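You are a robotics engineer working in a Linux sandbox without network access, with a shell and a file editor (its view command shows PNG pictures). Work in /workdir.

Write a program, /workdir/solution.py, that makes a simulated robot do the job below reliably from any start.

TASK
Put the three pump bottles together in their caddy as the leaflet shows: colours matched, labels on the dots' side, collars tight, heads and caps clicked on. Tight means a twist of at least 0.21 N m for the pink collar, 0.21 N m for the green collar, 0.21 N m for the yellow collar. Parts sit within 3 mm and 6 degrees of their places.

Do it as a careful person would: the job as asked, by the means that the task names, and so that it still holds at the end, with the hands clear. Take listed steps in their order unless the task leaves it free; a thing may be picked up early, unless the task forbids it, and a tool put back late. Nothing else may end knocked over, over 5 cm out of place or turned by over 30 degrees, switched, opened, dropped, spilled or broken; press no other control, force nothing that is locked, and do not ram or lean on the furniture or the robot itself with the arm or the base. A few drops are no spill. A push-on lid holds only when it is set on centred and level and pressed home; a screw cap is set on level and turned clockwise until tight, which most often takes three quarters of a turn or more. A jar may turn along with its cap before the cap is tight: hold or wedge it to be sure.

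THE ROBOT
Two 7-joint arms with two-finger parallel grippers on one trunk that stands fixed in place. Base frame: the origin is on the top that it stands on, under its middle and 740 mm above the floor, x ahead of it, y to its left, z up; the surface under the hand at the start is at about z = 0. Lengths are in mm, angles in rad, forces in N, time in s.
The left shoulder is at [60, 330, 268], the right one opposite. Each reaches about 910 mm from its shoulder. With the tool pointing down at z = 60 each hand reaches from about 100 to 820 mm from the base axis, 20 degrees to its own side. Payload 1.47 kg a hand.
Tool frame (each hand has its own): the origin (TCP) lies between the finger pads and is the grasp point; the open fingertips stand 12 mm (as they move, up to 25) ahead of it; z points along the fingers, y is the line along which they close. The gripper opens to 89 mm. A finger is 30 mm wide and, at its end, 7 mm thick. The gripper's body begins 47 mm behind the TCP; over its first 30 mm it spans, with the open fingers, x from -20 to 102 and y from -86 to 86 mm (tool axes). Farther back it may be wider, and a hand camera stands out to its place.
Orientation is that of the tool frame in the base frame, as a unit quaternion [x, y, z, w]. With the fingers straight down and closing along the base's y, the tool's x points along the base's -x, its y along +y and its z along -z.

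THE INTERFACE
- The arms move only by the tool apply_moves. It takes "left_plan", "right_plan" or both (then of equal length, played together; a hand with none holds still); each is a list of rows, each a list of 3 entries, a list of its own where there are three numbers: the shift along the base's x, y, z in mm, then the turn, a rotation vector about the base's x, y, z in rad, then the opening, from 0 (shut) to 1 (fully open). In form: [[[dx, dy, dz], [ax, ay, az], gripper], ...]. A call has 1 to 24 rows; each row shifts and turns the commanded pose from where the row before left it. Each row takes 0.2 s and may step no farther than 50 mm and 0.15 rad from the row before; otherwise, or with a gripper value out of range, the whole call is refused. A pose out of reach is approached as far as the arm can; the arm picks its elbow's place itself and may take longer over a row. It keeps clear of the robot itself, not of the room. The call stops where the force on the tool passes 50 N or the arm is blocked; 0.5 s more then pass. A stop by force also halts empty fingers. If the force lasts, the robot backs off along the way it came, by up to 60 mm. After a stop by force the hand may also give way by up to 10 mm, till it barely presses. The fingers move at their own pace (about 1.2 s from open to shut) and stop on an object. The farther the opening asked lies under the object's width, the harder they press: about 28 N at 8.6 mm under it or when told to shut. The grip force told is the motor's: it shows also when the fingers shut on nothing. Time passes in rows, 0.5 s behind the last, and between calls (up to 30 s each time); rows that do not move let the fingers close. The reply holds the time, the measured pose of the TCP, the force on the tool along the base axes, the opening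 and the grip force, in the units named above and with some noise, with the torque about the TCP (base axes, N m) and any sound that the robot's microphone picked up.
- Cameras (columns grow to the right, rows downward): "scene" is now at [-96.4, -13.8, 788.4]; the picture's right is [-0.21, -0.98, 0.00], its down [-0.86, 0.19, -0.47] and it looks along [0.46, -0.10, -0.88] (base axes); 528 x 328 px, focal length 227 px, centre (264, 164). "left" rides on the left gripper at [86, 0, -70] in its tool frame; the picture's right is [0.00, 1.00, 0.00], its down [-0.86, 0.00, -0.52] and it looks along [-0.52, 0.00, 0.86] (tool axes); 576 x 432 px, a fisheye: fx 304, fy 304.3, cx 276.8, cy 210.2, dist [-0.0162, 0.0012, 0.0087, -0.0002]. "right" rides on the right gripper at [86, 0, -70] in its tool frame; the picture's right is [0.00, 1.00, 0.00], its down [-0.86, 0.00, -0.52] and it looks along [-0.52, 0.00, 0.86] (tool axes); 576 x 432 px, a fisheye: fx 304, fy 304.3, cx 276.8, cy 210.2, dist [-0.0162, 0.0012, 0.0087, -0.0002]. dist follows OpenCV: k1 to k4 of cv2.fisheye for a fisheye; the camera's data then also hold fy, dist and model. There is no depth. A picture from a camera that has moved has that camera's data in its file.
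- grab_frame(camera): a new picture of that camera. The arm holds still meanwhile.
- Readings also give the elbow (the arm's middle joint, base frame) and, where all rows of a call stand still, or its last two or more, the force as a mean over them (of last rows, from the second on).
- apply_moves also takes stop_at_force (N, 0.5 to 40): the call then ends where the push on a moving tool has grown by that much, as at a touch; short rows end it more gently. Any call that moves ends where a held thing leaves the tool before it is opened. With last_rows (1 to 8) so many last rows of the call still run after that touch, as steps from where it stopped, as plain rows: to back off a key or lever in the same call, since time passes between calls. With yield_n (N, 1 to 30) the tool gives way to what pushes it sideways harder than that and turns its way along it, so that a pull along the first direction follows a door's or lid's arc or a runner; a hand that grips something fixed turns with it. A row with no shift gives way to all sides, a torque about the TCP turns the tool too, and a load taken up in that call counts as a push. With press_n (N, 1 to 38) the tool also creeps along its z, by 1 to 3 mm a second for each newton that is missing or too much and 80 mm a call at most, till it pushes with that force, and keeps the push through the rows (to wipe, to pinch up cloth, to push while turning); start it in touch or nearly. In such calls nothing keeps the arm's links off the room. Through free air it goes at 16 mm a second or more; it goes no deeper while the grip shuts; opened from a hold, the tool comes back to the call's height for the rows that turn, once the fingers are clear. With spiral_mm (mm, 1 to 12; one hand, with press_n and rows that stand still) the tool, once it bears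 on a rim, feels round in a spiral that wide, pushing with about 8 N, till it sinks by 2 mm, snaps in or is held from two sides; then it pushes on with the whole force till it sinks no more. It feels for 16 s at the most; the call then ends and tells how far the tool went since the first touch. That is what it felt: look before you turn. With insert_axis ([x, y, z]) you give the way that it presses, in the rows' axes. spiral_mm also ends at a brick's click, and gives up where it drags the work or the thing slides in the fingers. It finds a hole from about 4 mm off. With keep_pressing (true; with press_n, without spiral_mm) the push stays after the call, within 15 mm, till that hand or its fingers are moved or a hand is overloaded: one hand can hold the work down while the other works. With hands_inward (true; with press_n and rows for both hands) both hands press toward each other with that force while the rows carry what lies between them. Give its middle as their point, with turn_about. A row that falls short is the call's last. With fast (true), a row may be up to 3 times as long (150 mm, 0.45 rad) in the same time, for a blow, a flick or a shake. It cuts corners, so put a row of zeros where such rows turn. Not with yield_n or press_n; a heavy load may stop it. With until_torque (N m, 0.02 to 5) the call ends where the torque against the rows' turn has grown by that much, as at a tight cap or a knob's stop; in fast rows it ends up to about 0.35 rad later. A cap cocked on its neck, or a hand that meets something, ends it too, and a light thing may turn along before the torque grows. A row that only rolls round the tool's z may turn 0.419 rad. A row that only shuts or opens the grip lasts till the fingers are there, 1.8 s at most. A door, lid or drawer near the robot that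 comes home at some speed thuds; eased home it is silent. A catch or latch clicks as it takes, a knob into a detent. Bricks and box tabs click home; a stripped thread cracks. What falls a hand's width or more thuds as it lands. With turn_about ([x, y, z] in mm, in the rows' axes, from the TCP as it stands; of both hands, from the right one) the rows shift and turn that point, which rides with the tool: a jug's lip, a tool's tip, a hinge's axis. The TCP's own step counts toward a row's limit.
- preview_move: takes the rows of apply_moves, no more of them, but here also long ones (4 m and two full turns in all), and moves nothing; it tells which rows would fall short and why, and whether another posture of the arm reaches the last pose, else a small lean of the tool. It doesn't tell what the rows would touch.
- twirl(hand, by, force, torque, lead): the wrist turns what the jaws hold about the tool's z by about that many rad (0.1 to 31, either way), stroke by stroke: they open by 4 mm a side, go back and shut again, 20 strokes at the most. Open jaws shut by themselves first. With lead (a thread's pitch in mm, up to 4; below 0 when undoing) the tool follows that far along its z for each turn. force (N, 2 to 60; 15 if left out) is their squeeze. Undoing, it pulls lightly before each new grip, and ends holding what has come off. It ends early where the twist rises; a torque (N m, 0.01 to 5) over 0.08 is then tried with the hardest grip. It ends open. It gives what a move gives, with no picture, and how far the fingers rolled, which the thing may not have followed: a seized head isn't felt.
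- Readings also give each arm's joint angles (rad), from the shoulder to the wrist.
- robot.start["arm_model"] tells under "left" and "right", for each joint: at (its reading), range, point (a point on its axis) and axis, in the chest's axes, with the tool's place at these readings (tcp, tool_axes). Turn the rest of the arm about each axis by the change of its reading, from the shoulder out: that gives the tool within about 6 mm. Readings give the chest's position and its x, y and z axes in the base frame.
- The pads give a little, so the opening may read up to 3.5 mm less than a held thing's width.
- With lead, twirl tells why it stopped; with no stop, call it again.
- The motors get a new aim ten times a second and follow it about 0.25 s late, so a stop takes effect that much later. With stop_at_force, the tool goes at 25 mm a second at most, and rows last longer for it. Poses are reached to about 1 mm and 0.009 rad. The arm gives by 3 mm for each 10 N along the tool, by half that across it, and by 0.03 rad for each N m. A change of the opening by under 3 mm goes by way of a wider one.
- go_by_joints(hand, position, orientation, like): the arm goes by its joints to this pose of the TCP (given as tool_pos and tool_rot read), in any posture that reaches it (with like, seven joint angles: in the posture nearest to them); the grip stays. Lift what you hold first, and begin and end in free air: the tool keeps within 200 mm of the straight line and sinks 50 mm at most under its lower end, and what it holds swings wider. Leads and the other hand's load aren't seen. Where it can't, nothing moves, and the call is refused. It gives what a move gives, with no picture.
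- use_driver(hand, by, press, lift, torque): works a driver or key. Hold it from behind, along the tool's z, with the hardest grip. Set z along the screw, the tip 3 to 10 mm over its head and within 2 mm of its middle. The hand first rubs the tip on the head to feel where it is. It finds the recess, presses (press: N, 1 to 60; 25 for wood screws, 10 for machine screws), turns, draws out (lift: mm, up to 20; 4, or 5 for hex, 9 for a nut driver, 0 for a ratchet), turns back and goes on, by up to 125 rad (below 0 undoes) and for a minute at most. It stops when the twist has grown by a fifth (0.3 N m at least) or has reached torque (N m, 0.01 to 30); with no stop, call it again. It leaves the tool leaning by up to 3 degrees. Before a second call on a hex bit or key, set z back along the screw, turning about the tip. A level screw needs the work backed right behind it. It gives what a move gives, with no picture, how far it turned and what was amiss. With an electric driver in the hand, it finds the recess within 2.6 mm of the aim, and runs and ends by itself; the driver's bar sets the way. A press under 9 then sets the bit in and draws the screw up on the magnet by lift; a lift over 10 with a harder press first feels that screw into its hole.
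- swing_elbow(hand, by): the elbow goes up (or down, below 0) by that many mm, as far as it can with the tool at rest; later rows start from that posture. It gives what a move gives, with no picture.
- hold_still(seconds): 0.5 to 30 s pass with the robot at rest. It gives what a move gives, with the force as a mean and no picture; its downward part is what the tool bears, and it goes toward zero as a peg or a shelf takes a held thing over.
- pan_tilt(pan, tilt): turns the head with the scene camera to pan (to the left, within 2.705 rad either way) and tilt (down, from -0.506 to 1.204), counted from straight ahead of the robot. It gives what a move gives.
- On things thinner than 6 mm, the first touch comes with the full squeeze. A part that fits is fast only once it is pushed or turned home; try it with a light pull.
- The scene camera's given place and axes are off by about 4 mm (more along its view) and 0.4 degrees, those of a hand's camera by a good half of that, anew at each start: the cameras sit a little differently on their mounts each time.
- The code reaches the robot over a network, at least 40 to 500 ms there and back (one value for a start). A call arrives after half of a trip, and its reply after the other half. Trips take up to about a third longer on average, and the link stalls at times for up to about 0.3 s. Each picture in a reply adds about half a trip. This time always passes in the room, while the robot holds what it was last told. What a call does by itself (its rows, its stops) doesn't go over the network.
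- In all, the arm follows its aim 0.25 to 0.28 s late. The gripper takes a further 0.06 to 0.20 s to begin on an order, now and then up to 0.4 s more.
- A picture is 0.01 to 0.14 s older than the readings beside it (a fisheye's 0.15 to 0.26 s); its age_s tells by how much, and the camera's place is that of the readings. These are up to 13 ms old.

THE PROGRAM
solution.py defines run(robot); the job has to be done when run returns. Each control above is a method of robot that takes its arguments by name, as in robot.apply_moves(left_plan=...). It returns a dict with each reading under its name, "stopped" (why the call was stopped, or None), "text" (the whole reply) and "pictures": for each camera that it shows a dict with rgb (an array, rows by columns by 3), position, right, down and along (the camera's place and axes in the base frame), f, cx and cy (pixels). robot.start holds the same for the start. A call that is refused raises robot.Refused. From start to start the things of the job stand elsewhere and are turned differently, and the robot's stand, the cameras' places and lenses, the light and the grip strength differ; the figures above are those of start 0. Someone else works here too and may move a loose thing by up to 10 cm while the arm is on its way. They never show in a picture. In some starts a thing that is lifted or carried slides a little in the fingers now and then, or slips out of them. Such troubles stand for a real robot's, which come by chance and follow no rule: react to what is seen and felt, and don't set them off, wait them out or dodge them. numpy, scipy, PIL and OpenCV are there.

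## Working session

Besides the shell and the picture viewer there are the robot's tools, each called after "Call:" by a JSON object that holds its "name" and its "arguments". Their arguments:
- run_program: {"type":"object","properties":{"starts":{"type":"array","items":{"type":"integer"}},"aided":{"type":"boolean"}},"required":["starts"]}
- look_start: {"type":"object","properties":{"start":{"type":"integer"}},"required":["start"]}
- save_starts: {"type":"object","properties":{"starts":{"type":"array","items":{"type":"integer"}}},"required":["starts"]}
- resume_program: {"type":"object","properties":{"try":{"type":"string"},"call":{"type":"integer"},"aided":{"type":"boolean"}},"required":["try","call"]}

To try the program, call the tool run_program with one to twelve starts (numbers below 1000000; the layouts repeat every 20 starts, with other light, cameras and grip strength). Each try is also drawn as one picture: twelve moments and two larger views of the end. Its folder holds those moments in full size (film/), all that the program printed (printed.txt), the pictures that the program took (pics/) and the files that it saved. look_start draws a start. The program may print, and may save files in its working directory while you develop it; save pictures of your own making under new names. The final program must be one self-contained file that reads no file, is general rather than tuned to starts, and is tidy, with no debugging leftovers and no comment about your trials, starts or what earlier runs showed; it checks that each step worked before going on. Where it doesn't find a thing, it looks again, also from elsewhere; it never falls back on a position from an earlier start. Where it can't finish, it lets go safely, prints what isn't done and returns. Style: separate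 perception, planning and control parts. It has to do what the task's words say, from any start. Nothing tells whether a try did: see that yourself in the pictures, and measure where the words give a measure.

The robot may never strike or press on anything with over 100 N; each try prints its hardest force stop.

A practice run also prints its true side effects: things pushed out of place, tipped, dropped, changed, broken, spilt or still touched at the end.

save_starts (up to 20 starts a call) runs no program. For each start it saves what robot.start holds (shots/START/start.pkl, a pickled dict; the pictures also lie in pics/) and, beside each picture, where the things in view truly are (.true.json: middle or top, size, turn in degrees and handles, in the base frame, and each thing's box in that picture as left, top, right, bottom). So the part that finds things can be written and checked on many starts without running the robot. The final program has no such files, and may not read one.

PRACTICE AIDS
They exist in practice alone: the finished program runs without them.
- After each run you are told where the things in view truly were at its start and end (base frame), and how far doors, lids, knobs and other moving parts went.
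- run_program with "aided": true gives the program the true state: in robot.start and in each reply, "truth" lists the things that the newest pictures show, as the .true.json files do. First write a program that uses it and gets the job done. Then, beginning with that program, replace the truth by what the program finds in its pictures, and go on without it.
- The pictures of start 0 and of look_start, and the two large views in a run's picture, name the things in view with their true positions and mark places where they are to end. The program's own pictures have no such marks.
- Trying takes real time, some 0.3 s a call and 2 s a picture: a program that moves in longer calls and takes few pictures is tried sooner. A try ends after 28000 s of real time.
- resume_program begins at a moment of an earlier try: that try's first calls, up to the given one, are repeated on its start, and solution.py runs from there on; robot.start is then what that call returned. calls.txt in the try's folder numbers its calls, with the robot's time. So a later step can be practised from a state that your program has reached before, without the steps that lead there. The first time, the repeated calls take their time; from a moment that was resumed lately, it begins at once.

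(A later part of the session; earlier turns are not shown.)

```bash
cd /workdir; cat src/e_control.py
```

```text
# ======================================================================================
# Control
# ======================================================================================

class Setback(Exception):
    """A step did not work. It may work when it is tried again."""


class CaddyMoved(Setback):
    """The caddy is not where it was last seen."""


class Rig:
    """The robot's two arms with their cameras, and its latest readings."""

    MAX_ROWS = 24
    MAX_SWING = 1.1

    def __init__(self, robot, scene):
        self.robot, self.scene, self.reading = robot, scene, robot.start
        chest = make_pose(self.reading["chest position"], np.array(self.reading["chest axes"]).T)
        self.arms = {hand: Kinematics(robot.start["arm_model"][hand], chest) for hand in HANDS}
        self.openings = dict.fromkeys(HANDS, FULL_OPENING)
        self.biases = dict.fromkeys(HANDS, np.zeros(3))
        self.snapped = False

    def call(self, control, **arguments):
        """Runs one of the robot's controls; gives the reason why it stopped early, if it did."""
        try:
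            self.reading = getattr(self.robot, control)(**arguments)
        except self.robot.Refused as refusal:
            raise Setback(f"{control} was refused: {refusal}") from refusal
        self.snapped |= "snap" in str(self.reading.get("heard"))
        if any("out of reach" in name for name in self.reading):
            raise Setback("the arm fell short")
        return self.reading.get("stopped")

    def tool(self, hand):
        """The tool's pose, in line with the places that its camera's pictures give."""
        return make_pose(self.reading[f"{hand}_tool_pos"] + self.biases[hand],
                         Rotation.from_quat(self.reading[f"{hand}_tool_rot"]).as_matrix())

    def joints(self, hand):
        return np.array(self.reading[f"{hand}_joint angles"])

    def width(self, hand):
        return self.reading[f"{hand}_grip_width"]

    def steps(self, hand, steps, **options):
        """Plays (shift, turn) steps; gives the reason for a stop."""
        opening = self.openings[hand] / FULL_OPENING
        rows = [[shift.tolist(), rotation.tolist(), opening] for shift, rotation in steps]
        for start in range(0, len(rows), self.MAX_ROWS):
            stopped = self.call("apply_moves", **{f"{hand}_plan": rows[start:start + self.MAX_ROWS]}, **options)
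            if stopped:
                return stopped
        return None

    def rest(self, hand, rows=1, **options):
        return self.steps(hand, np.zeros((rows, 2, 3)), **options)

    def grip(self, hand, opening):
        self.openings[hand] = float(min(opening, FULL_OPENING))
        self.rest(hand)

    def move(self, hand, poses, **options):
        """Goes through the poses in free air."""
        if not poses:
            return
        poses = [self.tool(hand)] + sweep(self.tool(hand), poses[0]) + list(poses[1:])
        stopped = self.steps(hand, map(difference, poses[1:], poses), **options)
        if stopped or norm(self.tool(hand)[:3, 3] - poses[-1][:3, 3]) > 15:
            raise Setback(f"the {hand} hand did not arrive ({stopped})")

    def descend(self, hand, poses, body, floor):
        """Goes through the poses; slowly and by feel from where the body stays lower than the floor."""
        high = [index for index, pose in enumerate(poses, 1) if to_outer(pose, body.probes)[:, 2].min() >= floor - 1]
        self.move(hand, poses[:max(high, default=0)])
        clear = self.tool(hand)
        try:
            self.move(hand, poses[max(high, default=0):], stop_at_force=10.0)
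        except Setback:
            self.move(hand, [clear])
            raise

    def settle(self, hand, goal, tolerance=0.4):
        """Corrects the last millimetres, as far as the joints' friction lets it."""
        for attempt in range(6):
            shift, rotation = difference(goal, self.tool(hand))
            if norm(shift * [1, 1, 0.5]) < tolerance * (1 + attempt / 8) and norm(rotation) < 0.012:
                return
            self.move(hand, [shifted(goal, shift * (-0.25 if attempt else 0))] * 2)

    def feel(self, hand, goal, force, stride=5.0):
        """Goes straight towards the goal; tells whether that much force stopped the hand."""
        shift, rotation = difference(goal, self.tool(hand))
        count = math.ceil(max(norm(shift) / stride, norm(rotation) / TURN_STRIDE, 1e-6))
        return bool(self.steps(hand, [(shift / count, rotation / count)] * count, stop_at_force=force))

    def jump(self, hand, pose):
        """Goes by the joints to a pose high over the table, in the arm's natural posture; far ones in stages."""
        arm = self.arms[hand]
        end = arm.natural(pose)
        if end is None:
            raise Setback("the arm has no posture for it")
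        swing = heading(pose[:3, 3] - arm.base) - heading(self.tool(hand)[:3, 3] - arm.base)
        postures = np.linspace(self.joints(hand), end, int(abs(swing) / self.MAX_SWING) + 2)[1:]
        for joints, stage in zip(postures, [arm.forward(joints)[0] for joints in postures[:-1]] + [pose]):
            stopped = self.call("go_by_joints", hand=hand, position=stage[:3, 3].tolist(), like=joints.tolist(),
                                orientation=Rotation.from_matrix(stage[:3, :3]).as_quat().tolist())
            if stopped:
                raise Setback(f"the {hand} hand did not arrive ({stopped})")

    def photo(self, hand):
        """Adds a picture from the hand's camera to the scene."""
        self.rest(hand)
        picture = self.robot.grab_frame(camera=hand)["pictures"][hand]
        solids = []
        for each in HANDS:
            blocks = finger_blocks(self.width(each)) + (HAND_BODY + HAND_CAMERA) * (each != hand)
            solids += [Solid.of(blocks).at(self.tool(each)), Solid.of(self.arms[each].blocks(self.joints(each)))]
        view = self.scene.add_view(hand, picture, Solid.union(solids))
        self.biases[hand] = (view.told_pose @ inverse(CAMERA_MOUNT))[:3, 3] - self.reading[f"{hand}_tool_pos"]
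        return view


class Load:
    """A part in a hand: the grasp as it is believed to be now, and how and from where the part was taken."""

    def __init__(self, hand, part, grasp, origin):
        self.hand, self.part, self.grasp, self.origin = hand, part, grasp, origin
        self.first_hold = grasp.hold

    def tool_for(self, pose):
        return pose @ inverse(self.grasp.hold)

    @property
    def body(self):
        return Body(self.grasp.width, self.part, self.grasp.hold)

    @property
    def slide(self):
        return norm(self.part.at(self.grasp.hold).middle - self.part.at(self.first_hold).middle)


# How a part goes into its seat: the heights above it at which it is centred before it meets an opening,
# the height under which it has gone in, the force that ends the descent, and its play in the opening.
Mating = namedtuple("Mating", "gates inside force play")
MATINGS = {"bottle": Mating((33,), 3.0, 6.0, 1.2), "pump": Mating((100, 31), 3.0, 4.0, 2.0),
           "collar": Mating((46, 18), 12.4, 5.0, 1.0), "head": Mating((10.5,), 7.2, 4.0, 0.7),
           "cap": Mating((61, 29), 3.7, 6.0, 1.0)}
PRESS_FORCES = {"head": 12.0, "cap": 15.0}
COLLAR_TORQUE, COLLAR_PITCH = 0.3, 3.0


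class Hands:
    """Looking, picking, carrying and fitting, by one hand at a time while the other is parked."""

    def __init__(self, rig, scene, planner):
        self.rig, self.scene, self.planner = rig, scene, planner
        self.load = None

    # -- With the hand empty

    def rise(self, hand):
        """Brings the hand up to where the arm can swing freely."""
        rig, space, tool = self.rig, self.planner.workspace(hand), self.rig.tool(hand)
        entry = space.entry(tool)
        if norm(entry[:3, 3] - tool[:3, 3]) < 35 and tool_tilt(tool) < 0.2:
            return
        route = space.route(rig.joints(hand), tool, entry, Body(rig.width(hand)))
        if route is not None:
            rig.move(hand, route.poses)
            return
        back = backed_off(tool, 30 * (tool[2, 3] < 150))
        up = shifted(back, Z * (HIGH - back[2, 3]))
        rig.move(hand, sweep(tool, back) + sweep(back, up) + sweep(up, entry), stop_at_force=15.0)

    def park(self, hand):
        park = self.planner.parks[hand]
        if not self.planner.alike(self.rig.tool(hand), park):
            self.rise(hand)
            self.rig.jump(hand, park)

    def travel(self, hand, goal, opening=FULL_OPENING):
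        """Brings the hand to the goal in the posture that the planner counts on."""
        self.park(other_hand(hand))
        rig, space, body = self.rig, self.planner.workspace(hand), Body(opening)
        planned = space.route_from_entry(goal, body)
        route = space.route(rig.joints(hand), rig.tool(hand), goal, Body(max(opening, rig.width(hand))))
        if planned and (route is None or len(route.poses) > 30 or abs(route.joints - planned.joints).max() > 0.3):
            self.rise(hand)
            rig.jump(hand, space.entry(goal))
            route = planned
        if route is None:
            raise Setback("there is no clear way")
        rig.openings[hand] = opening
        rig.descend(hand, route.poses, body, space.floor)

    def look(self, place, distances, heading_cost=None, lowest=0.0, hands=None):
        """Takes pictures of a place from those horizontal distances, and gives them."""
        views = []
        for hand in hands or self.planner.hands_for(place):
            cost = heading_cost or towards(heading(self.rig.tool(hand)[:3, 1]) - math.pi / 2, 0.3)
            for poses in itertools.islice(self.planner.looks(hand, place, distances, cost, lowest), 3):
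                with contextlib.suppress(Setback):
                    for pose in poses:
                        self.travel(hand, pose)
                        views.append(self.rig.photo(hand))
                    return views
        return views

    def take(self, hand, part, grasp):
        """Goes from over the part down round it, and shuts the fingers."""
        rig = self.rig
        tool = part.pose @ inverse(grasp.hold)
        hover = backed_off(tool, standoff(part, grasp))
        rig.settle(hand, hover, 1.5)
        if rig.feel(hand, backed_off(tool, 2.5), 7.0):
            rig.move(hand, [hover])
            raise Setback("the fingers met something on the way to it")
        rig.settle(hand, tool, 0.9)
        rig.grip(hand, 0)
        width = rig.width(hand)
        nozzle_between = part.kind == "head" and grasp.attitude is not None
        if not -3.5 < width - grasp.width < (7.5 if nozzle_between else 2):
            rig.grip(hand, grasp.opening)
            rig.move(hand, [hover])
            raise Setback(f"the fingers shut to {width} mm")
        tool = rig.tool(hand)
        grasp = grasp._replace(hold=clamped(inverse(tool) @ part.pose, part), width=width)
        self.load = Load(hand, part, grasp, tool @ grasp.hold)

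    def pick(self, hand, part, grasp):
        """Takes hold of the part after a last look at it, and lifts it."""
        scene, planned = self.scene, part.pose
        self.travel(hand, backed_off(planned @ inverse(grasp.hold), standoff(part, grasp)), grasp.opening)
        if scene.still_there(part, self.rig.photo(hand).number) is False:
            scene.lose(part, part.middle)
            raise Setback("it is no longer where it was")
        grasp = self.planner.adjusted(grasp, planned, scene.refine(part).pose, part.kind)
        if grasp is None:
            raise Setback("it lies otherwise than it seemed")
        self.take(hand, part, grasp)
        lifted = shifted(self.rig.tool(hand), Z * lift_height(part))
        scene.lose(part, part.middle)
        self.carry([lifted])
        if part.kind == "head" and grasp.attitude is None:
            self.look_past_load(spin=0.15)

    # -- With a load

    @contextlib.contextmanager
    def holding(self):
        """Makes sure, after a move, that the part is still between the fingers."""
        load, rig = self.load, self.rig
        try:
            yield load.hand
        finally:
            if rig.width(load.hand) < load.grasp.width - 3:
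                rig.rest(load.hand, 3)
            if rig.width(load.hand) < 3:
                self.scene.lose(load.part, load.part.at(rig.tool(load.hand) @ load.grasp.hold).middle)
                self.load = None
                raise Setback("it slipped out of the fingers")

    def carry(self, poses, floor=0.0):
        with self.holding() as hand:
            self.rig.descend(hand, poses, self.load.body, floor)

    def feel(self, goal, force, stride=5.0):
        with self.holding() as hand:
            return self.rig.feel(hand, goal, force, stride)

    def look_past_load(self, spin=0.01):
        """Takes a picture, reads from it how the part sits in the hand, and gives it."""
        load = self.load
        with self.holding() as hand:
            view = self.rig.photo(hand)
        tool = self.rig.tool(hand)
        load.grasp = load.grasp._replace(hold=self.scene.fit_hold(load.part, tool, load.grasp.hold, view, spin))
        view.robot_solid = Solid.union([view.robot_solid, load.part.at(tool @ load.grasp.hold).solid])
        return view

    def deliver(self):
        """Carries the part to over its seat or a free spot; gives the pose that it is to get there."""
        load, space = self.load, self.planner.workspace(self.load.hand)
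        delivery = self.planner.delivery(space, self.rig.joints(load.hand), self.rig.tool(load.hand),
                                         load.part, load.grasp)
        if delivery is None:
            raise Setback("there is no clear way to carry it")
        self.carry(delivery.route.poses, space.floor)
        return delivery.goal

    def let_go(self):
        """Opens the fingers and draws the hand back."""
        load, rig = self.load, self.rig
        tool = rig.tool(load.hand)
        rig.grip(load.hand, max(load.grasp.width + 10, load.grasp.opening))
        self.load = None
        self.scene.moved(load.part, tool @ load.grasp.hold)
        rig.move(load.hand, [backed_off(tool, standoff(load.part, load.grasp))])

    def set_down(self, goal):
        """Lowers the part from over the goal till it rests, and lets go."""
        load = self.load
        self.look_past_load()
        tool = load.tool_for(goal)
        self.carry([shifted(tool, Z * (self.rig.tool(load.hand)[2, 3] - tool[2, 3]))])
        if not self.feel(shifted(tool, Z * 4), 4.0):
            self.feel(shifted(tool, Z * -6), 3.0, 1.5)
        self.let_go()

    def put_back(self):
        """Returns the part to where it was taken from, or else to a free spot."""
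        load, rig, space = self.load, self.rig, self.planner.workspace(self.load.hand)
        over = shifted(load.tool_for(load.origin), Z * lift_height(load.part.at(load.origin)))
        route = space.route(rig.joints(load.hand), rig.tool(load.hand), over, load.body)
        if route is None:
            load.grasp = load.grasp._replace(attitude=rig.tool(load.hand)[:3, :3])
            self.set_down(self.deliver())
        else:
            self.carry(route.poses, space.floor)
            self.set_down(load.origin)

    def put_down_here(self):
        """Lowers the part by feel onto whatever is under it, and lets go."""
        tool = self.rig.tool(self.load.hand)
        self.feel(shifted(tool, -Z * to_outer(tool, self.load.body.probes)[:, 2].min()), 4.0)
        self.let_go()

    # -- Putting together

    def aim(self, goal):
        """Measures the seat and the part in the hand together; gives the tool's pose at the seat."""
        load, rig = self.load, self.rig
        over = rig.tool(load.hand)
        views = []
        beyond = self.planner.overhead_pose(load, rig.joints(load.hand), over)
        if beyond is not None:
            self.carry(beyond + beyond[-1:])
            views.append(self.look_past_load())
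            self.carry(beyond[-2::-1] + [over])
        views.append(self.look_past_load())
        if load.part.kind in ("collar", "head") and load.slide > 4.5:
            raise Setback("it has slid too far in the fingers")
        if not self.scene.follow_set(load.part.colour, views):
            raise CaddyMoved("the caddy is no longer where it was")
        seat = self.scene.seat(load.part)
        if load.part.kind not in ("bottle", "head"):
            seat[:3, :3] = goal[:3, :3]
        return load.tool_for(seat)

    def lower_into(self, tool):
        """Lowers the part into its seat. Where it meets a rim, it tries again a little to the side.

        Gives the tool's pose at the seat as it was found, or None.
        """
        load = self.load
        mating = MATINGS[load.part.kind]
        height = self.rig.tool(load.hand)[2, 3] - tool[2, 3]
        ahead = heading(tool[:3, 1]) - math.pi / 2
        self.carry([shifted(tool, Z * height)])
        for offset in [np.zeros(3)] + [1.3 * mating.play * level(ahead + way * TAU / 4) for way in (0, 2, 1, 3)]:
            aim = shifted(tool, offset)
            for gate in (gate for gate in mating.gates if gate < height):
                if self.feel(shifted(aim, Z * gate), mating.force):
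                    break
                with self.holding() as hand:
                    self.rig.settle(hand, shifted(aim, Z * gate), mating.play / 2)
            else:
                self.feel(shifted(aim, Z * (mating.inside - 5)), mating.force, 1.0 if mating.gates[-1] < 20 else 2.5)
            height = self.rig.tool(load.hand)[2, 3] - tool[2, 3]
            if height < mating.inside:
                return aim
            height = min([gate for gate in mating.gates if gate > height], default=height + 3) + 0.1
            self.carry([shifted(aim, Z * height)])
        return None

    def press_home(self, tool):
        """Pushes a head or a cap down; tells whether it clicked."""
        for force in PRESS_FORCES[self.load.part.kind] * np.array([1, 1, 1.3, 1.7]):
            if not self.rig.snapped:
                self.feel(shifted(tool, Z * -force / 3), float(force), 1.0)
        return self.rig.snapped

    def screw_on(self, tool):
        """Turns the collar down its thread till the twist is well over what counts as tight.

        A collar that jams at once or never gets tight is undone again. Tells whether it is tight.
        """
        rig, hand = self.rig, self.load.hand
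        rig.rest(hand, 4, press_n=6.0)
        rolled = 0.0
        for _ in range(4):
            stopped = rig.call("twirl", hand=hand, by=2 * TAU, force=15.0, torque=COLLAR_TORQUE, lead=COLLAR_PITCH)
            rolled += rig.reading["fingers rolled"]
            if "torque asked for" in str(stopped):
                if rolled > 1.5 * TAU:
                    return True
                break
            rig.feel(hand, make_pose(tool[:3, 3] + Z * 2.5, rig.tool(hand)[:3, :3]), 5.0)
        rig.call("twirl", hand=hand, by=-min(rolled + TAU, 4 * TAU), force=40.0, lead=-COLLAR_PITCH)
        rig.grip(hand, 0)
        return False

    def fasten(self, tool):
        kind = self.load.part.kind
        return self.screw_on(tool) if kind == "collar" else kind not in PRESS_FORCES or self.press_home(tool)

    def fit(self):
        """Puts the part in the hand into its seat, makes it fast and lets go."""
        goal = self.deliver()
        hand = self.load.hand
        height = self.rig.tool(hand)[2, 3]
        for _ in range(3):
            self.rig.snapped = False
            tool = self.lower_into(self.aim(goal))
            if tool is not None and self.fasten(tool):
                self.let_go()
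                return
            tool = self.rig.tool(hand)
            self.carry([shifted(tool, Z * (height - tool[2, 3]))])
        raise Setback("it does not go on")

    def turn_head(self, hand, head, grasp, angle):
        """Turns a head on its pump about the vertical."""
        self.travel(hand, backed_off(head.pose @ inverse(grasp.hold), standoff(head, grasp)), grasp.opening)
        self.take(hand, head, grasp)
        count = math.ceil(abs(angle) / 0.05)
        try:
            self.rig.steps(hand, [(np.zeros(3), Z * angle / count)] * count, until_torque=0.15)
        finally:
            self.let_go()
```

```bash
cd /workdir; cat src/f_job.py; cat dev.py; cat build.sh
```

```text
# ======================================================================================
# The job
# ======================================================================================

class Job:
    """Works through the leaflet's steps, checking each part before going on."""

    TRIES = 8
    HEIGHT_TOLERANCE, LEAN_TOLERANCE, NOZZLE_TOLERANCE = 3.5, 0.09, 0.06

    def __init__(self, robot):
        self.scene = Scene()
        self.rig = Rig(robot, self.scene)
        self.planner = Planner(self.scene, self.rig.arms)
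        self.hands = Hands(self.rig, self.scene, self.planner)
        self.troubles = {}  # the last setback with each part

    # -- Finding things

    def photograph_table(self):
        for hand in HANDS:
            for pose in self.planner.survey_poses(hand):
                with contextlib.suppress(Setback):
                    self.hands.park(other_hand(hand))
                    self.hands.rise(hand)
                    if self.rig.openings[hand] < FULL_OPENING:
                        self.rig.grip(hand, FULL_OPENING)
                    self.rig.jump(hand, pose)
                    self.rig.photo(hand)

    def survey(self):
        """Finds the furniture and the parts, and learns how the cameras sit."""
        scene = self.scene
        for _ in range(3):
            scene.views.clear()
            self.photograph_table()
            missing = scene.find_furniture()
            if not missing:
                break
        if missing not in (None, scene.leaflet):
            raise Setback(f"the {missing.name} is not to be seen")
        scene.find_parts()
        for hand in reversed(HANDS):
            for side in (-Y, Y):
                facing = towards(heading(scene.caddy.pose[:3, :3] @ side))
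                self.hands.look(to_outer(scene.caddy.pose, Z * 42), (140, 20), facing, hands=[hand])
        scene.calibrate()
        if scene.orient_caddy() < 0.15:
            self.look_for_dots()

    def look_for_dots(self):
        caddy = self.scene.caddy.pose
        for side, x in itertools.product((-1, 1), POCKETS.values()):
            self.hands.look(to_outer(caddy, [x, side * 42, 20]), (120,), towards(heading(caddy[:3, 1] * -side)))
        if self.scene.orient_caddy() < 0.1:
            raise Setback("the caddy's dots are not to be seen")

    def find_caddy_again(self):
        first = self.scene.view_count
        self.photograph_table()
        self.scene.find_set(first)

    def new_side(self, part):
        """A cost of headings that favours facing a bottle's label, or else a side not yet seen closely."""
        if part.kind == "bottle" and part.pose is not None and abs(part.pose[2, 1]) < 0.6:
            return towards(heading(part.pose[:3, 1]))
        place = part.last_place if part.pose is None else part.middle
        seen = [heading(place - view.eye) for view in self.scene.views
                if view.number >= part.since and 50 < norm((place - view.eye)[:2]) < 170 and view.project(place)[1]]
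        return lambda looking: -2 * min((abs(wrap(looking - angle)) for angle in seen), default=0)

    def locate(self, part):
        """Looks at a loose part from near by till its pose is sure; searches the table if it is not there."""
        scene, searched = self.scene, False
        for attempt in range(7):
            first = scene.view_count
            if part.pose is not None:
                place = part.middle
                self.hands.look(place, (140, 60) if attempt else (105, 25), self.new_side(part) if attempt else None)
            elif part.last_place is not None and attempt < 2:
                place = part.last_place * [1, 1, 0]
                self.hands.look(place, (170, 40), self.new_side(part), lowest=290)
            elif not searched:
                part.since, searched = first, True
                self.photograph_table()
                scene.find(part)
                continue
            else:
                break
            fit = scene.update(part, first)
            scene.update_neighbours(part, place, first)
            if part.pose is None or norm((part.middle - place)[:2]) > 25:
                continue
            sides_known = fit.lead > 0.4 or part.kind not in ("bottle", "head")
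            if attempt >= 4 or sides_known and fit.quality > GOOD_FIT - 0.12 * (part.kind == "pump"):
                return
        if part.pose is None:
            raise Setback("it is not to be seen")

    # -- Checking

    def inspect(self, part, hand):
        """Looks at a part just put in place; gives the pictures and its Offset, or None if they do not show it.

        Labels are looked at from the dots' side. Nozzles show best from behind, against the table.
        """
        scene = self.scene
        seat, views, offset = scene.seat(part), [self.rig.photo(hand)], None
        looks = {"bottle": [(Y, 150)], "head": [(-Y, 85)]}.get(part.kind, [None])
        for look in looks + [(Y, 110), (-Y, 130)]:
            if look is not None:
                facing = towards(heading(seat[:3, :3] @ look[0]))
                views = self.hands.look(part.at(seat).middle, look[1:], facing, hands=[hand, other_hand(hand)]) or views
            scene.follow_set(part.colour, views)
            offset = scene.seat_offset(part, views)
            if offset and abs(offset.height) < self.HEIGHT_TOLERANCE and offset.lean < self.LEAN_TOLERANCE:
                return views, offset
        return views, None

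    def check(self, part, hand, grasp):
        """Takes the part as seated if it looks so, or if it has clicked or got tight there."""
        scene = self.scene
        views, offset = self.inspect(part, hand)
        seat = scene.seat(part)
        if part.kind in ("bottle", "pump") and offset is None:
            raise Setback("it does not sit in its place")
        if part.kind == "bottle" and scene.label_score(part, seat, views) < -0.3:
            raise Setback("its label faces the wrong way")
        part.seated = True
        try:
            for _ in range(2):
                if part.kind == "head" and offset and abs(offset.turn) > self.NOZZLE_TOLERANCE:
                    part.pose = seat @ make_pose(rotation=turn(Z * offset.turn))
                    self.hands.turn_head(hand, part, grasp, -offset.turn)
                    offset = self.inspect(part, hand)[1]
        finally:
            part.pose = scene.seat(part)
        if offset is None:
            print(f"The {part.name} is fast, but does not look right.")

    # -- Assembling

    def move(self, part, plan):
        """Takes the part into its seat or onto a free spot, as planned."""
        hand, grasp = plan
        attempt = hand, part.pose @ inverse(grasp.hold)
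        try:
            self.hands.pick(hand, part, grasp)
            load = self.hands.load
            if grasp.attitude is not None:
                self.hands.set_down(self.hands.deliver())
                return
            self.hands.fit()
        except Setback:
            self.planner.failures.append(attempt)
            raise
        self.check(part, hand, load.grasp._replace(hold=load.first_hold))

    def make_room(self, part):
        """Puts aside a neighbour that keeps the fingers from the part."""
        neighbours = [other for other in self.scene.loose_parts() if other is not part and other.kind != "pump"
                      and other.solid.distance(part.cloud).min() < 70]
        for other in sorted(neighbours, key=lambda other: other.solid.distance(part.cloud).min()):
            self.locate(other)
            plan = self.planner.grasp(other, aside=True)
            if plan is not None:
                self.move(other, plan)
                return
        raise Setback("there is no way to take it")

    def install(self, part):
        """Brings one part into its seat, standing it up or moving it to a better place first if need be."""
        for _ in range(self.TRIES):
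            if part.seated:
                return
            try:
                self.locate(part)
                if self.scene.rests_in_seat(part):
                    part.pose, part.seated = self.scene.seat(part), True
                    return
                plan = self.planner.grasp(part)
                if plan is None:
                    self.make_room(part)
                else:
                    self.move(part, plan)
            except Setback as setback:
                self.troubles[part] = setback
                self.free_hand()
                if isinstance(setback, CaddyMoved):
                    self.find_caddy_again()

    def free_hand(self):
        """Puts down what is still held."""
        for put_down in (self.hands.put_back, self.hands.put_back, self.hands.put_down_here, self.hands.let_go):
            if self.hands.load:
                with contextlib.suppress(Setback):
                    put_down()

    def assemble(self):
        parts = self.scene.parts
        for step, kind in enumerate(STEPS):
            for colour in COLOURS * 2:
                if step == 0 or parts[STEPS[step - 1], colour].seated:
                    self.install(parts[kind, colour])

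    def finish(self):
        """Takes the hands clear and tells what is not done."""
        self.free_hand()
        for hand in HANDS:
            with contextlib.suppress(Setback):
                self.hands.rise(hand)
        missing = [part for part in self.scene.parts.values() if not part.seated]
        for part in missing:
            print(f"Not done: the {part.name}: {self.troubles.get(part, 'an earlier step is not done')}.")
        if not missing:
            print("All three bottles are put together.")


def run(robot):
    job = Job(robot)
    try:
        job.survey()
        job.assemble()
    except Setback as setback:
        print(f"Stopped: {setback}.")
    job.finish()


# ---- DEV HOOKS ----
import pickle, time, traceback, os
np.set_printoptions(precision=1, suppress=True, linewidth=250)
cv2.setNumThreads(1)
_LOG = open('log.txt', 'w'); _CL = open('calls.log', 'w')
_TN = {'bottle': 'bottle', 'pump': 'pump', 'collar': 'collar', 'head': 'pump head', 'cap': 'travel cap'}
_S = {'t': 0, 'n': 0, 'truth': {}, 'job': None}
def log(*a): print(f"{_S['t']:.0f}s #{_S['n']}", *a, file=_LOG, flush=True)
_print = print
def print(*a, **k):
    if 'file' not in k: log('PRINT', *a)
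    _print(*a, **k)
def _centre(kind, pose):
    return to_outer(pose, {'bottle': [0, 0, 53], 'pump': [0, 0, -33.5], 'collar': [0, 0, 9], 'head': [0, -3, 7.5], 'cap': [0, 0, 32], 'caddy': [0, 0, 20]}[kind])
def _truth(th): return _S['truth'].get((th.colour + ' ' + _TN[th.kind]) if th.colour else 'bottle caddy')
def _err(th, pose=None):
    pose = th.pose if pose is None else pose; t = _truth(th)
    if pose is None: return 'LOST' + (f' true {t["centre"]}' if t else '')
    if t is None: return f'{_centre(th.kind, pose)} tilt {np.degrees(tilt_of(pose)):.0f}'
    y = f" yaw{np.degrees(wrap(heading(pose[:3, 0]) - np.radians(t['yaw']))):+.0f}" if th.kind in ('bottle', 'head', 'caddy') and t['tilt'] < 5 else ''
    return f"err{_centre(th.kind, pose) - t['centre']} tilt {t['tilt']}{np.degrees(tilt_of(pose)) - t['tilt']:+.0f}{y}"
class _Proxy:
    def __init__(s, robot):
        s.robot, s.start, s.Refused = robot, dict(robot.start), robot.Refused
        s.out = None if getattr(robot, 'replay', 0) else open('replies.pkl', 'wb'); s.note('start', {}, s.start)
    def note(s, name, kw, r):
        _S['t'] = r.get('time_s', _S['t'])
        job = _S['job']; held = job and job.hands.load and _truth(job.hands.load.part)
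        for t in r.get('truth') or []:
            old = _S['truth'].get(t['name'])
            if old and 'centre' in t and old is not held and (norm(np.subtract(t['centre'], old['centre'])) > 3 or abs(t.get('tilt', 0) - old.get('tilt', 0)) > 5):
                log('TRUTH MOVE', t['name'], old['centre'], old['yaw'], old.get('tilt'), '->', t['centre'], t['yaw'], t.get('tilt'))
            _S['truth'][t['name']] = t
        h = kw.get('hand') or kw.get('camera') or ('left' if 'left_plan' in kw else 'right')
        rows = kw.get(h + '_plan'); held = job and job.hands.load and _truth(job.hands.load.part)
        extra = {k: v for k, v in r.items() if not k.startswith(('left_', 'right_', 'chest', 'head', 'stopped in')) and v is not None and k not in ('text', 'truth', 'pictures', 'time_s', 'arm_model', 'taken') and 'joints allow' not in k}
        if extra.get('stopped'): extra['stopped'] = extra['stopped'].split('; the commanded')[0].replace('the force on the tool changed by as much as was asked', 'FORCE')
        if h + '_tool_pos' in r:
            T = make_pose(r[h + '_tool_pos'], Rotation.from_quat(r[h + '_tool_rot']).as_matrix())
            _print(_S['n'], _S['t'], name[:5], h[0], f'{len(rows)}x{np.sum([x[0] for x in rows], 0)}' if rows else '', {k: v for k, v in kw.items() if k[:4] in ('stop', 'pres', 'by', 'unti')} or '',
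                   r[h + '_tool_pos'], f'y{heading(T[:3, 1]) - math.pi / 2:.2f} t{tool_tilt(T):.2f}', 'F', r[h + '_wrist_force'], 'M', r[h + '_moment'], 'w', r[h + '_grip_width'], extra or '',
                   np.round(r[h + '_joint angles'], 2).tolist() if name == 'go_by_joints' or extra.get('stopped') else '', f"held {to_inner(T, held['centre'])} {held['tilt']}" if held else '', file=_CL, flush=True)
        if extra.get('heard') not in (None, 'snap'): log('HEARD', extra['heard'])
        if s.out:
            rec = dict(r); rec['pictures'] = {c: dict(p, rgb=None) for c, p in (r.get('pictures') or {}).items()} if name == 'grab_frame' else {}
            pickle.dump((name, kw, rec), s.out); s.out.flush()
    def __getattr__(s, name):
        def call(**kw):
            r = getattr(s.robot, name)(**kw); _S['n'] += 1; s.note(name, kw, r); return r
        return call
def _after(cls, name, text):
    f = getattr(cls, name)
    def g(self, *a, **k):
        t = time.process_time(); r = f(self, *a, **k); out = text(self, r, *a); t = time.process_time() - t
        if out: log(name, out, f'({t:.0f}s cpu)' if t > 3 else '')
        return r
    setattr(cls, name, g)
def _surveyed(job, r):
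    return '\n   ' + '\n   '.join([f'caddy {_err(job.scene.caddy)} leaflet {job.scene.leaflet.pose is not None} boards {len(job.scene.boards)} rack {job.scene.rack.pose is not None}'] + [f'{p.name} LOST' for p in job.scene.parts.values() if p.pose is None])
_after(Job, 'survey', _surveyed)
_after(Scene, 'orient_caddy', lambda s, r: f'{r:.2f}')
_after(Scene, 'update', lambda s, r, p, first: f'{p.name} q{r.quality:.2f} lead{r.lead:.2f} since{p.since} {_err(p)}')
_after(Planner, 'grasp', lambda s, r, p, *a: 'NONE' if r is None else f'{p.name} {r[0]} tilt{np.degrees(tool_tilt(p.pose @ inverse(r[1].hold))):.0f}>{"seat" if r[1].attitude is None else round(np.degrees(tool_tilt(r[1].attitude)))} open{r[1].opening:.0f}')
_after(Hands, 'pick', lambda s, r, h, p, g: f'w{s.load.grasp.width} {_err(p, s.rig.tool(h) @ s.load.grasp.hold)}')
_after(Scene, 'fit_hold', lambda s, r, p, tool, hold, view, spin: f'v{view.number} d{to_outer(r, p.shape.middle) - to_outer(hold, p.shape.middle)} {np.degrees(difference(r, hold)[1])} {_err(p, tool @ r)}')
_follow = Scene.follow
def _f(s, th, riders, views):
    p = th.pose; q = _follow(s, th, riders, views); log('  follow', th.name, f'q{q:.2f} d{(th.pose - p)[:2, 3]} {_err(th)}'); return q
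Scene.follow = _f
_feel = Hands.feel
def _g(s, goal, force, stride=5.0):
    load = s.load; r = _feel(s, goal, force, stride)
    if load.grasp.attitude is None and (r or stride < 5):
        log('  feel', force, 'touch' if r else 'free', 'h%.1f' % ((s.rig.tool(load.hand) @ load.grasp.hold)[2, 3] - SEAT_HEIGHTS[load.part.kind]), 'off', (s.rig.tool(load.hand) - goal)[:2, 3], 'snap' * s.rig.snapped)
    return r
Hands.feel = _g
_after(Hands, 'screw_on', lambda s, r, t: f'{r} {_truth(s.load.part)}')
_install = Job.install
def _in(s, p):
    if not p.seated: _install(s, p); log('install', f'{p.name} seated={p.seated} {_err(p)}\n')
Job.install = _in
_run = run
_init = Job.__init__
def _i(s, robot): _init(s, robot); _S['job'] = s
Job.__init__ = _i
def run(robot):
    try: _run(_Proxy(robot))
    except Exception:
        log(traceback.format_exc()); _print(traceback.format_exc()[-600:])
    log('END cpu %.0f' % time.process_time())
_after(Scene, 'seat_offset', lambda s, r, p, v: f'{p.name} {r and np.array([r[0], np.degrees(r[1]), np.degrees(r[2])])} {_err(p, s.seat(p))}')
_after(Scene, 'label_score', lambda s, r, *a: f'{r:.2f}')
_after(Scene, 'still_there', lambda s, r, p, first: f'{p.name} {r} {_err(p)}' if r is False else '')
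_after(Scene, 'find_furniture', lambda s, r: f'{r and r.name} table {s.table.ravel()}')
_after(Scene, 'find_set', lambda s, r, f: _err(s.caddy))
_after(Hands, 'look', lambda s, r, *a: '' if r else 'NO LOOK')
_after(Hands, 'turn_head', lambda s, r, *a: 'TURNED')
def _sb(s, text): Exception.__init__(s, text); log('SETBACK', text[:170])
Setback.__init__ = _sb
cd /workdir; cat src/[a-f]_*.py > solution.py; [ "$1" = final ] || cat dev.py >> solution.py; python3 -m py_compile solution.py && wc -l solution.py
```

```bash
cd /workdir; for s in 108 109 110 111 113 114 116 118; do echo == $s; grep -E "SETBACK|HEARD|PRINT|END|NONE|NO LOOK|TURNED|Error" runs/019_start$s/log.txt | cut -c1-170 | head -24; done
```

```text
== 108
1213s #513 SETBACK it is no longer where it was
1679s #779 SETBACK the caddy is no longer where it was
1848s #880 PRINT All three bottles are put together.
1848s #880 END cpu 98
== 109
534s #298 SETBACK the caddy is no longer where it was
794s #452 SETBACK the caddy is no longer where it was
1153s #610 SETBACK the caddy is no longer where it was
1307s #703 SETBACK the caddy is no longer where it was
1632s #850 SETBACK the caddy is no longer where it was
2895s #1411 SETBACK it does not go on
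2898s #1412 SETBACK the left hand did not arrive (None)
2899s #1413 SETBACK the left hand did not arrive (stopped in row 1 (left hand): the force on the tool passed its limit at 56 N (the readings are from after the stop); the
ValueError: min() iterable argument is empty
2922s #1427 END cpu 369
== 110
404s #256 SETBACK the caddy is no longer where it was
524s #343 SETBACK the caddy is no longer where it was
1572s #823 SETBACK it is no longer where it was
1597s #839 SETBACK it is no longer where it was
1614s #849 SETBACK it is no longer where it was
1638s #865 SETBACK it is no longer where it was
1658s #878 SETBACK the fingers met something on the way to it
1679s #891 SETBACK the fingers met something on the way to it
1695s #901 SETBACK it is no longer where it was
1714s #911 SETBACK it is no longer where it was
2038s #1120 PRINT All three bottles are put together.
2038s #1120 END cpu 158
== 111
1376s #753 turn_head TURNED 
1543s #869 look NO LOOK 
1547s #872 PRINT The yellow cap is fast, but does not look right.
1549s #873 PRINT All three bottles are put together.
1549s #873 END cpu 107
== 113
403s #236 SETBACK its label faces the wrong way
570s #335 SETBACK the caddy is no longer where it was
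823s #492 SETBACK the caddy is no longer where it was
1908s #1033 PRINT All three bottles are put together.
1908s #1033 END cpu 107
== 114
1323s #812 turn_head TURNED 
1477s #910 PRINT Not done: the yellow bottle: an earlier step is not done.
1477s #910 PRINT Not done: the yellow pump: an earlier step is not done.
1477s #910 PRINT Not done: the yellow collar: an earlier step is not done.
1477s #910 PRINT Not done: the yellow head: an earlier step is not done.
1477s #910 PRINT Not done: the yellow cap: an earlier step is not done.
1477s #910 END cpu 91
== 116
299s #194 SETBACK the arm fell short
300s #195 SETBACK the arm fell short
301s #196 SETBACK the arm fell short
301s #196 look NO LOOK 
306s #197 SETBACK the arm fell short
307s #198 SETBACK the arm fell short
308s #199 SETBACK the arm fell short
310s #200 SETBACK the arm fell short
310s #200 look NO LOOK 
1113s #571 SETBACK it does not go on
1205s #649 SETBACK it does not go on
1214s #652 SETBACK it slipped out of the fingers
1222s #655 HEARD thud
1223s #656 HEARD thud
1252s #684 grasp NONE 
1252s #684 SETBACK there is no way to take it
1257s #685 SETBACK the arm fell short
1258s #686 SETBACK the arm fell short
1259s #687 SETBACK the arm fell short
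1259s #687 look NO LOOK 
1285s #711 grasp NONE 
1285s #711 SETBACK there is no way to take it
1318s #741 grasp NONE 
1318s #741 SETBACK there is no way to take it
== 118
598s #344 SETBACK the arm fell short
1324s #671 SETBACK the caddy is no longer where it was
1448s #757 SETBACK the caddy is no longer where it was
1590s #851 SETBACK the caddy is no longer where it was
1775s #976 SETBACK the caddy is no longer where it was
1900s #1062 SETBACK the caddy is no longer where it was
2108s #1204 PRINT All three bottles are put together.
2108s #1204 END cpu 98
```

```bash
cd /workdir; grep -h -B3 -A3 "caddy is no longer" runs/019_start1{08,10,13,18}/log.txt | cut -c1-170 | head -90; echo; grep -h "follow caddy" runs/019_start1*/log.txt | awk '{print $5}' | sort | uniq -c | awk '{printf "%s:%s ", $2, $1}'
```

```text
1676s #776 fit_hold v136 d[-2.6  0.3 -4.6] [ 0.5  4.1 -0.1] err[ 0.4 -2.4 -1.8] tilt 1+3 
1679s #779 fit_hold v137 d[-0.1  0.2  0.2] [ 0.4 -0.1 -0. ] err[ 0.  -2.8 -2.1] tilt 1+3 
1679s #779   follow caddy q0.33 d[0. 0.] err[-0.3  1.4 -0.6] tilt 0+0 yaw+0
1679s #779 SETBACK the caddy is no longer where it was
1688s #783 fit_hold v138 d[ 0.1  0.1 -0.2] [ 0.1  0.1 -0.1] err[ 0.  -3.  -2.2] tilt 1+4 
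1781s #842 find_set err[-0.4  0.3 -0.3] tilt 0+0 yaw-0 
1792s #849 still_there yellow cap False err[ 0.8 -3.2 -1.9] tilt 0+4 
--
401s #253 fit_hold v52 d[ 0.1 -0.2 -0.2] [ 0.4  0.7 -0.1] err[0.1 0.5 0.3] tilt 1-0 
404s #256 fit_hold v53 d[ 0.1  0.  -0.2] [ 0.  -0.5 -0. ] err[0.9 0.3 0.2] tilt 1-0 
404s #256   follow caddy q0.27 d[0. 0.] err[-0.1 -0.1 -0.4] tilt 0+0 yaw-0
404s #256 SETBACK the caddy is no longer where it was
409s #259 fit_hold v54 d[-0.2  0.4 -0.1] [0.2 1.  0. ] err[-0.   1.   0.4] tilt 0+1 
417s #262   feel 3.0 touch h0.6 off [-1.4  0.4] 
487s #320 find_set err[-0.1 -0.1 -0.4] tilt 0+0 yaw-0 
--
522s #340 fit_hold v74 d[-0.1  0.1 -0. ] [ 0.1  0.6 -0. ] err[ 0.6 -0.3  0.4] tilt 1-1 
524s #343 fit_hold v75 d[ 0.1 -0.1 -0. ] [-0.1 -0.1  0. ] err[0.4 0.2 0.6] tilt 0+0 
524s #343   follow caddy q0.27 d[0. 0.] err[-0.1 -0.1 -0.4] tilt 0+0 yaw-0
524s #343 SETBACK the caddy is no longer where it was
529s #346 fit_hold v76 d[-0.3  0.2 -0.1] [-0.   0.7  0. ] err[0.8 0.3 0.5] tilt 0+1 
537s #349   feel 3.0 touch h0.1 off [-0.6  0.5] 
605s #407 find_set err[-0.1 -0.1 -0.4] tilt 0+0 yaw-0 
--
567s #332 fit_hold v69 d[-9.2  0.2  8. ] [-0.2  6.   0.1] err[ 2.9  4.1 -8.1] tilt 0+6 
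570s #335 fit_hold v70 d[ 0.1 -0.2 -0.1] [-0.1  0.7 -0. ] err[ 2.6  3.6 -7.4] tilt 0+7 
570s #335   follow caddy q0.35 d[0. 0.] err[-0.5  0.4 -0.5] tilt 0+0 yaw-0
570s #335 SETBACK the caddy is no longer where it was
584s #340 fit_hold v71 d[ 0.2 -0.1 -0.2] [ 0.1  0.3 -0. ] err[ 2.2  4.2 -6.6] tilt 6-5 
590s #342   feel 4.0 touch h25.3 off [-0.3  0.3] 
666s #400 find_set err[-0.2  0.5 -0.3] tilt 0+0 yaw-0 
--
820s #489 fit_hold v103 d[-0.6  0.1  0.1] [-0.   0.4  0. ] err[0.7 1.3 0.1] tilt 1-0 
823s #492 fit_hold v104 d[-0.  0.  0.] [-0.  -0.1 -0. ] err[-0.2  0.6 -0.5] tilt 1-0 
823s #492   follow caddy q0.36 d[0. 0.] err[-0.3  0.4 -0.3] tilt 0+0 yaw-0
823s #492 SETBACK the caddy is no longer where it was
838s #497 fit_hold v105 d[-0.1  0.   0.1] [ 0.   0.2 -0. ] err[-0.   1.1 -0.3] tilt 1-0 
843s #500   feel 3.0 touch h-95.1 off [-0.7 -0.2] 
920s #558 find_set err[-0.2  0.6 -0.3] tilt 0+0 yaw-0 
--
1321s #668 fit_hold v119 d[-0.9 -0.  -0.1] [-0.2 -0.4 -0. ] err[ 0.6 -0.6 -0.7] tilt 1-0 
1324s #671 fit_hold v120 d[ 0.3  0.1 -0.1] [ 0.1 -0.3 -0.1] err[ 1.2 -1.1 -0.3] tilt 1+0 
1324s #671   follow caddy q0.37 d[0. 0.] err[ 1.4 -1.4 -0.4] tilt 0+2 yaw-1
1324s #671 SETBACK the caddy is no longer where it was
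1332s #675 fit_hold v121 d[ 0.1 -0.1  0. ] [-0.2 -0.2 -0.1] err[ 0.7 -1.  -0.8] tilt 1+1 
1412s #734 find_set err[ 5.2 -0.6 -0. ] tilt 0+0 yaw-3 
1421s #741 update green cap q0.82 lead0.46 since122 err[ 1.2 -0.7 -0.1] tilt 0+0 
--
1445s #754 fit_hold v141 d[-0.3  0.2  0.2] [ 0.2 -0.6  0. ] err[ 0.5 -0.6 -0.7] tilt 0+1 
1448s #757 fit_hold v142 d[-0.   0.1  0. ] [-0.1 -0.3 -0. ] err[ 0.6 -1.1 -0.2] tilt 0+1 
1448s #757   follow caddy q0.30 d[0. 0.] err[ 5.2 -0.6 -0. ] tilt 0+0 yaw-3
1448s #757 SETBACK the caddy is no longer where it was
1456s #761 fit_hold v143 d[ 0.2 -0.1 -0.1] [ 0.3 -0.2 -0. ] err[ 1.   0.1 -0.4] tilt 1-1 
1461s #764   feel 3.0 touch h-94.2 off [0.8 0.2] 
1541s #823 find_set err[8.6 1.5 0.1] tilt 0+0 yaw-3 
--
1588s #848 fit_hold v163 d[-0.5 -0.2  0. ] [-0.3 -0.3 -0. ] err[ 0.3 -1.3 -1.1] tilt 0+0 
1590s #851 fit_hold v164 d[-0.1  0.1  0.1] [ 0.1 -0.1  0.1] err[ 0.4 -0.9 -1.2] tilt 0+0 
1590s #851   follow caddy q0.24 d[0. 0.] err[8.6 1.5 0.1] tilt 0+0 yaw-3
1590s #851 SETBACK the caddy is no longer where it was
1598s #855 fit_hold v165 d[ 0.3  0.  -0. ] [-0.  -0.5 -0.1] err[ 1.1 -0.5 -1.1] tilt 0+1 
1604s #858   feel 3.0 touch h-94.8 off [ 0.6 -0. ] 
1678s #914 find_set err[ 3.4 -0.5 -0. ] tilt 0+0 yaw-2 
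--
1772s #973 fit_hold v191 d[-0.5  0.1  0.2] [ 0.5 -0.3  0. ] err[ 1.2 -0.8 -0.5] tilt 1-0 
1775s #976 fit_hold v192 d[-0.3 -0.   0.2] [ 0.3 -0.1 -0. ] err[ 1.1 -1.6 -1.3] tilt 1+0 
1775s #976   follow caddy q0.36 d[0. 0.] err[ 0.5 -0.8 -0.1] tilt 0+0 yaw-1
1775s #976 SETBACK the caddy is no longer where it was
1783s #980 fit_hold v193 d[-0.1  0.1  0. ] [ 0.1  0.  -0.1] err[ 0.7 -1.4 -0.7] tilt 0+1 
1866s #1040 find_set err[ 3.5 -0.4 -0.1] tilt 0+0 yaw-1 
1876s #1047 update yellow cap q0.82 lead0.31 since194 err[ 0.9 -0.4 -0.2] tilt 0+0 
--
1898s #1059 fit_hold v213 d[-0.1  0.2  0.2] [ 0.4 -0.2 -0. ] err[ 0.8 -0.9 -1.3] tilt 1-0 
1900s #1062 fit_hold v214 d[-0.3 -0.2  0.2] [-0.1  0.   0. ] err[ 1.3 -1.2 -0.8] tilt 1-0 
1900s #1062   follow caddy q0.36 d[0. 0.] err[ 3.5 -0.4 -0.1] tilt 0+0 yaw-1
1900s #1062 SETBACK the caddy is no longer where it was
1908s #1066 fit_hold v215 d[ 0.2  0.1 -0. ] [ 0.1  0.1 -0.1] err[ 1.1 -1.  -1. ] tilt 0+0 
1914s #1069   feel 3.0 touch h-94.6 off [-0.   1.4] 
1990s #1128 find_set err[ 3.6 -0.5 -0.1] tilt 0+0 yaw-2 

q0.24:1 q0.26:1 q0.27:2 q0.30:3 q0.31:1 q0.32:1 q0.33:3 q0.34:1 q0.35:1 q0.36:4 q0.37:3 q0.38:4 q0.39:3 q0.40:3 q0.41:8 q0.42:7 q0.43:6 q0.44:9 q0.45:13 q0.46:9 q0.47:15 q0.48:7 q0.49:11 q0.50:5 q0.51:11 q0.52:6 q0.53:7 q0.54:9 q0.55:7 q0.56:8 q0.57:9 q0.58:7 q0.59:4 q0.60:9 q0.61:3 q0.62:6 q0.63:6 q0.64:6 q0.65:5 q0.66:4 q0.67:6 q0.68:4 q0.69:6 q0.70:6 q0.71:2 q0.72:8 q0.73:3 q0.74:7 q0.75:1 q0.77:3 q0.78:3 q0.79:1 q0.80:2 q0.82:1 q0.84:1 q0.85:1 
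```

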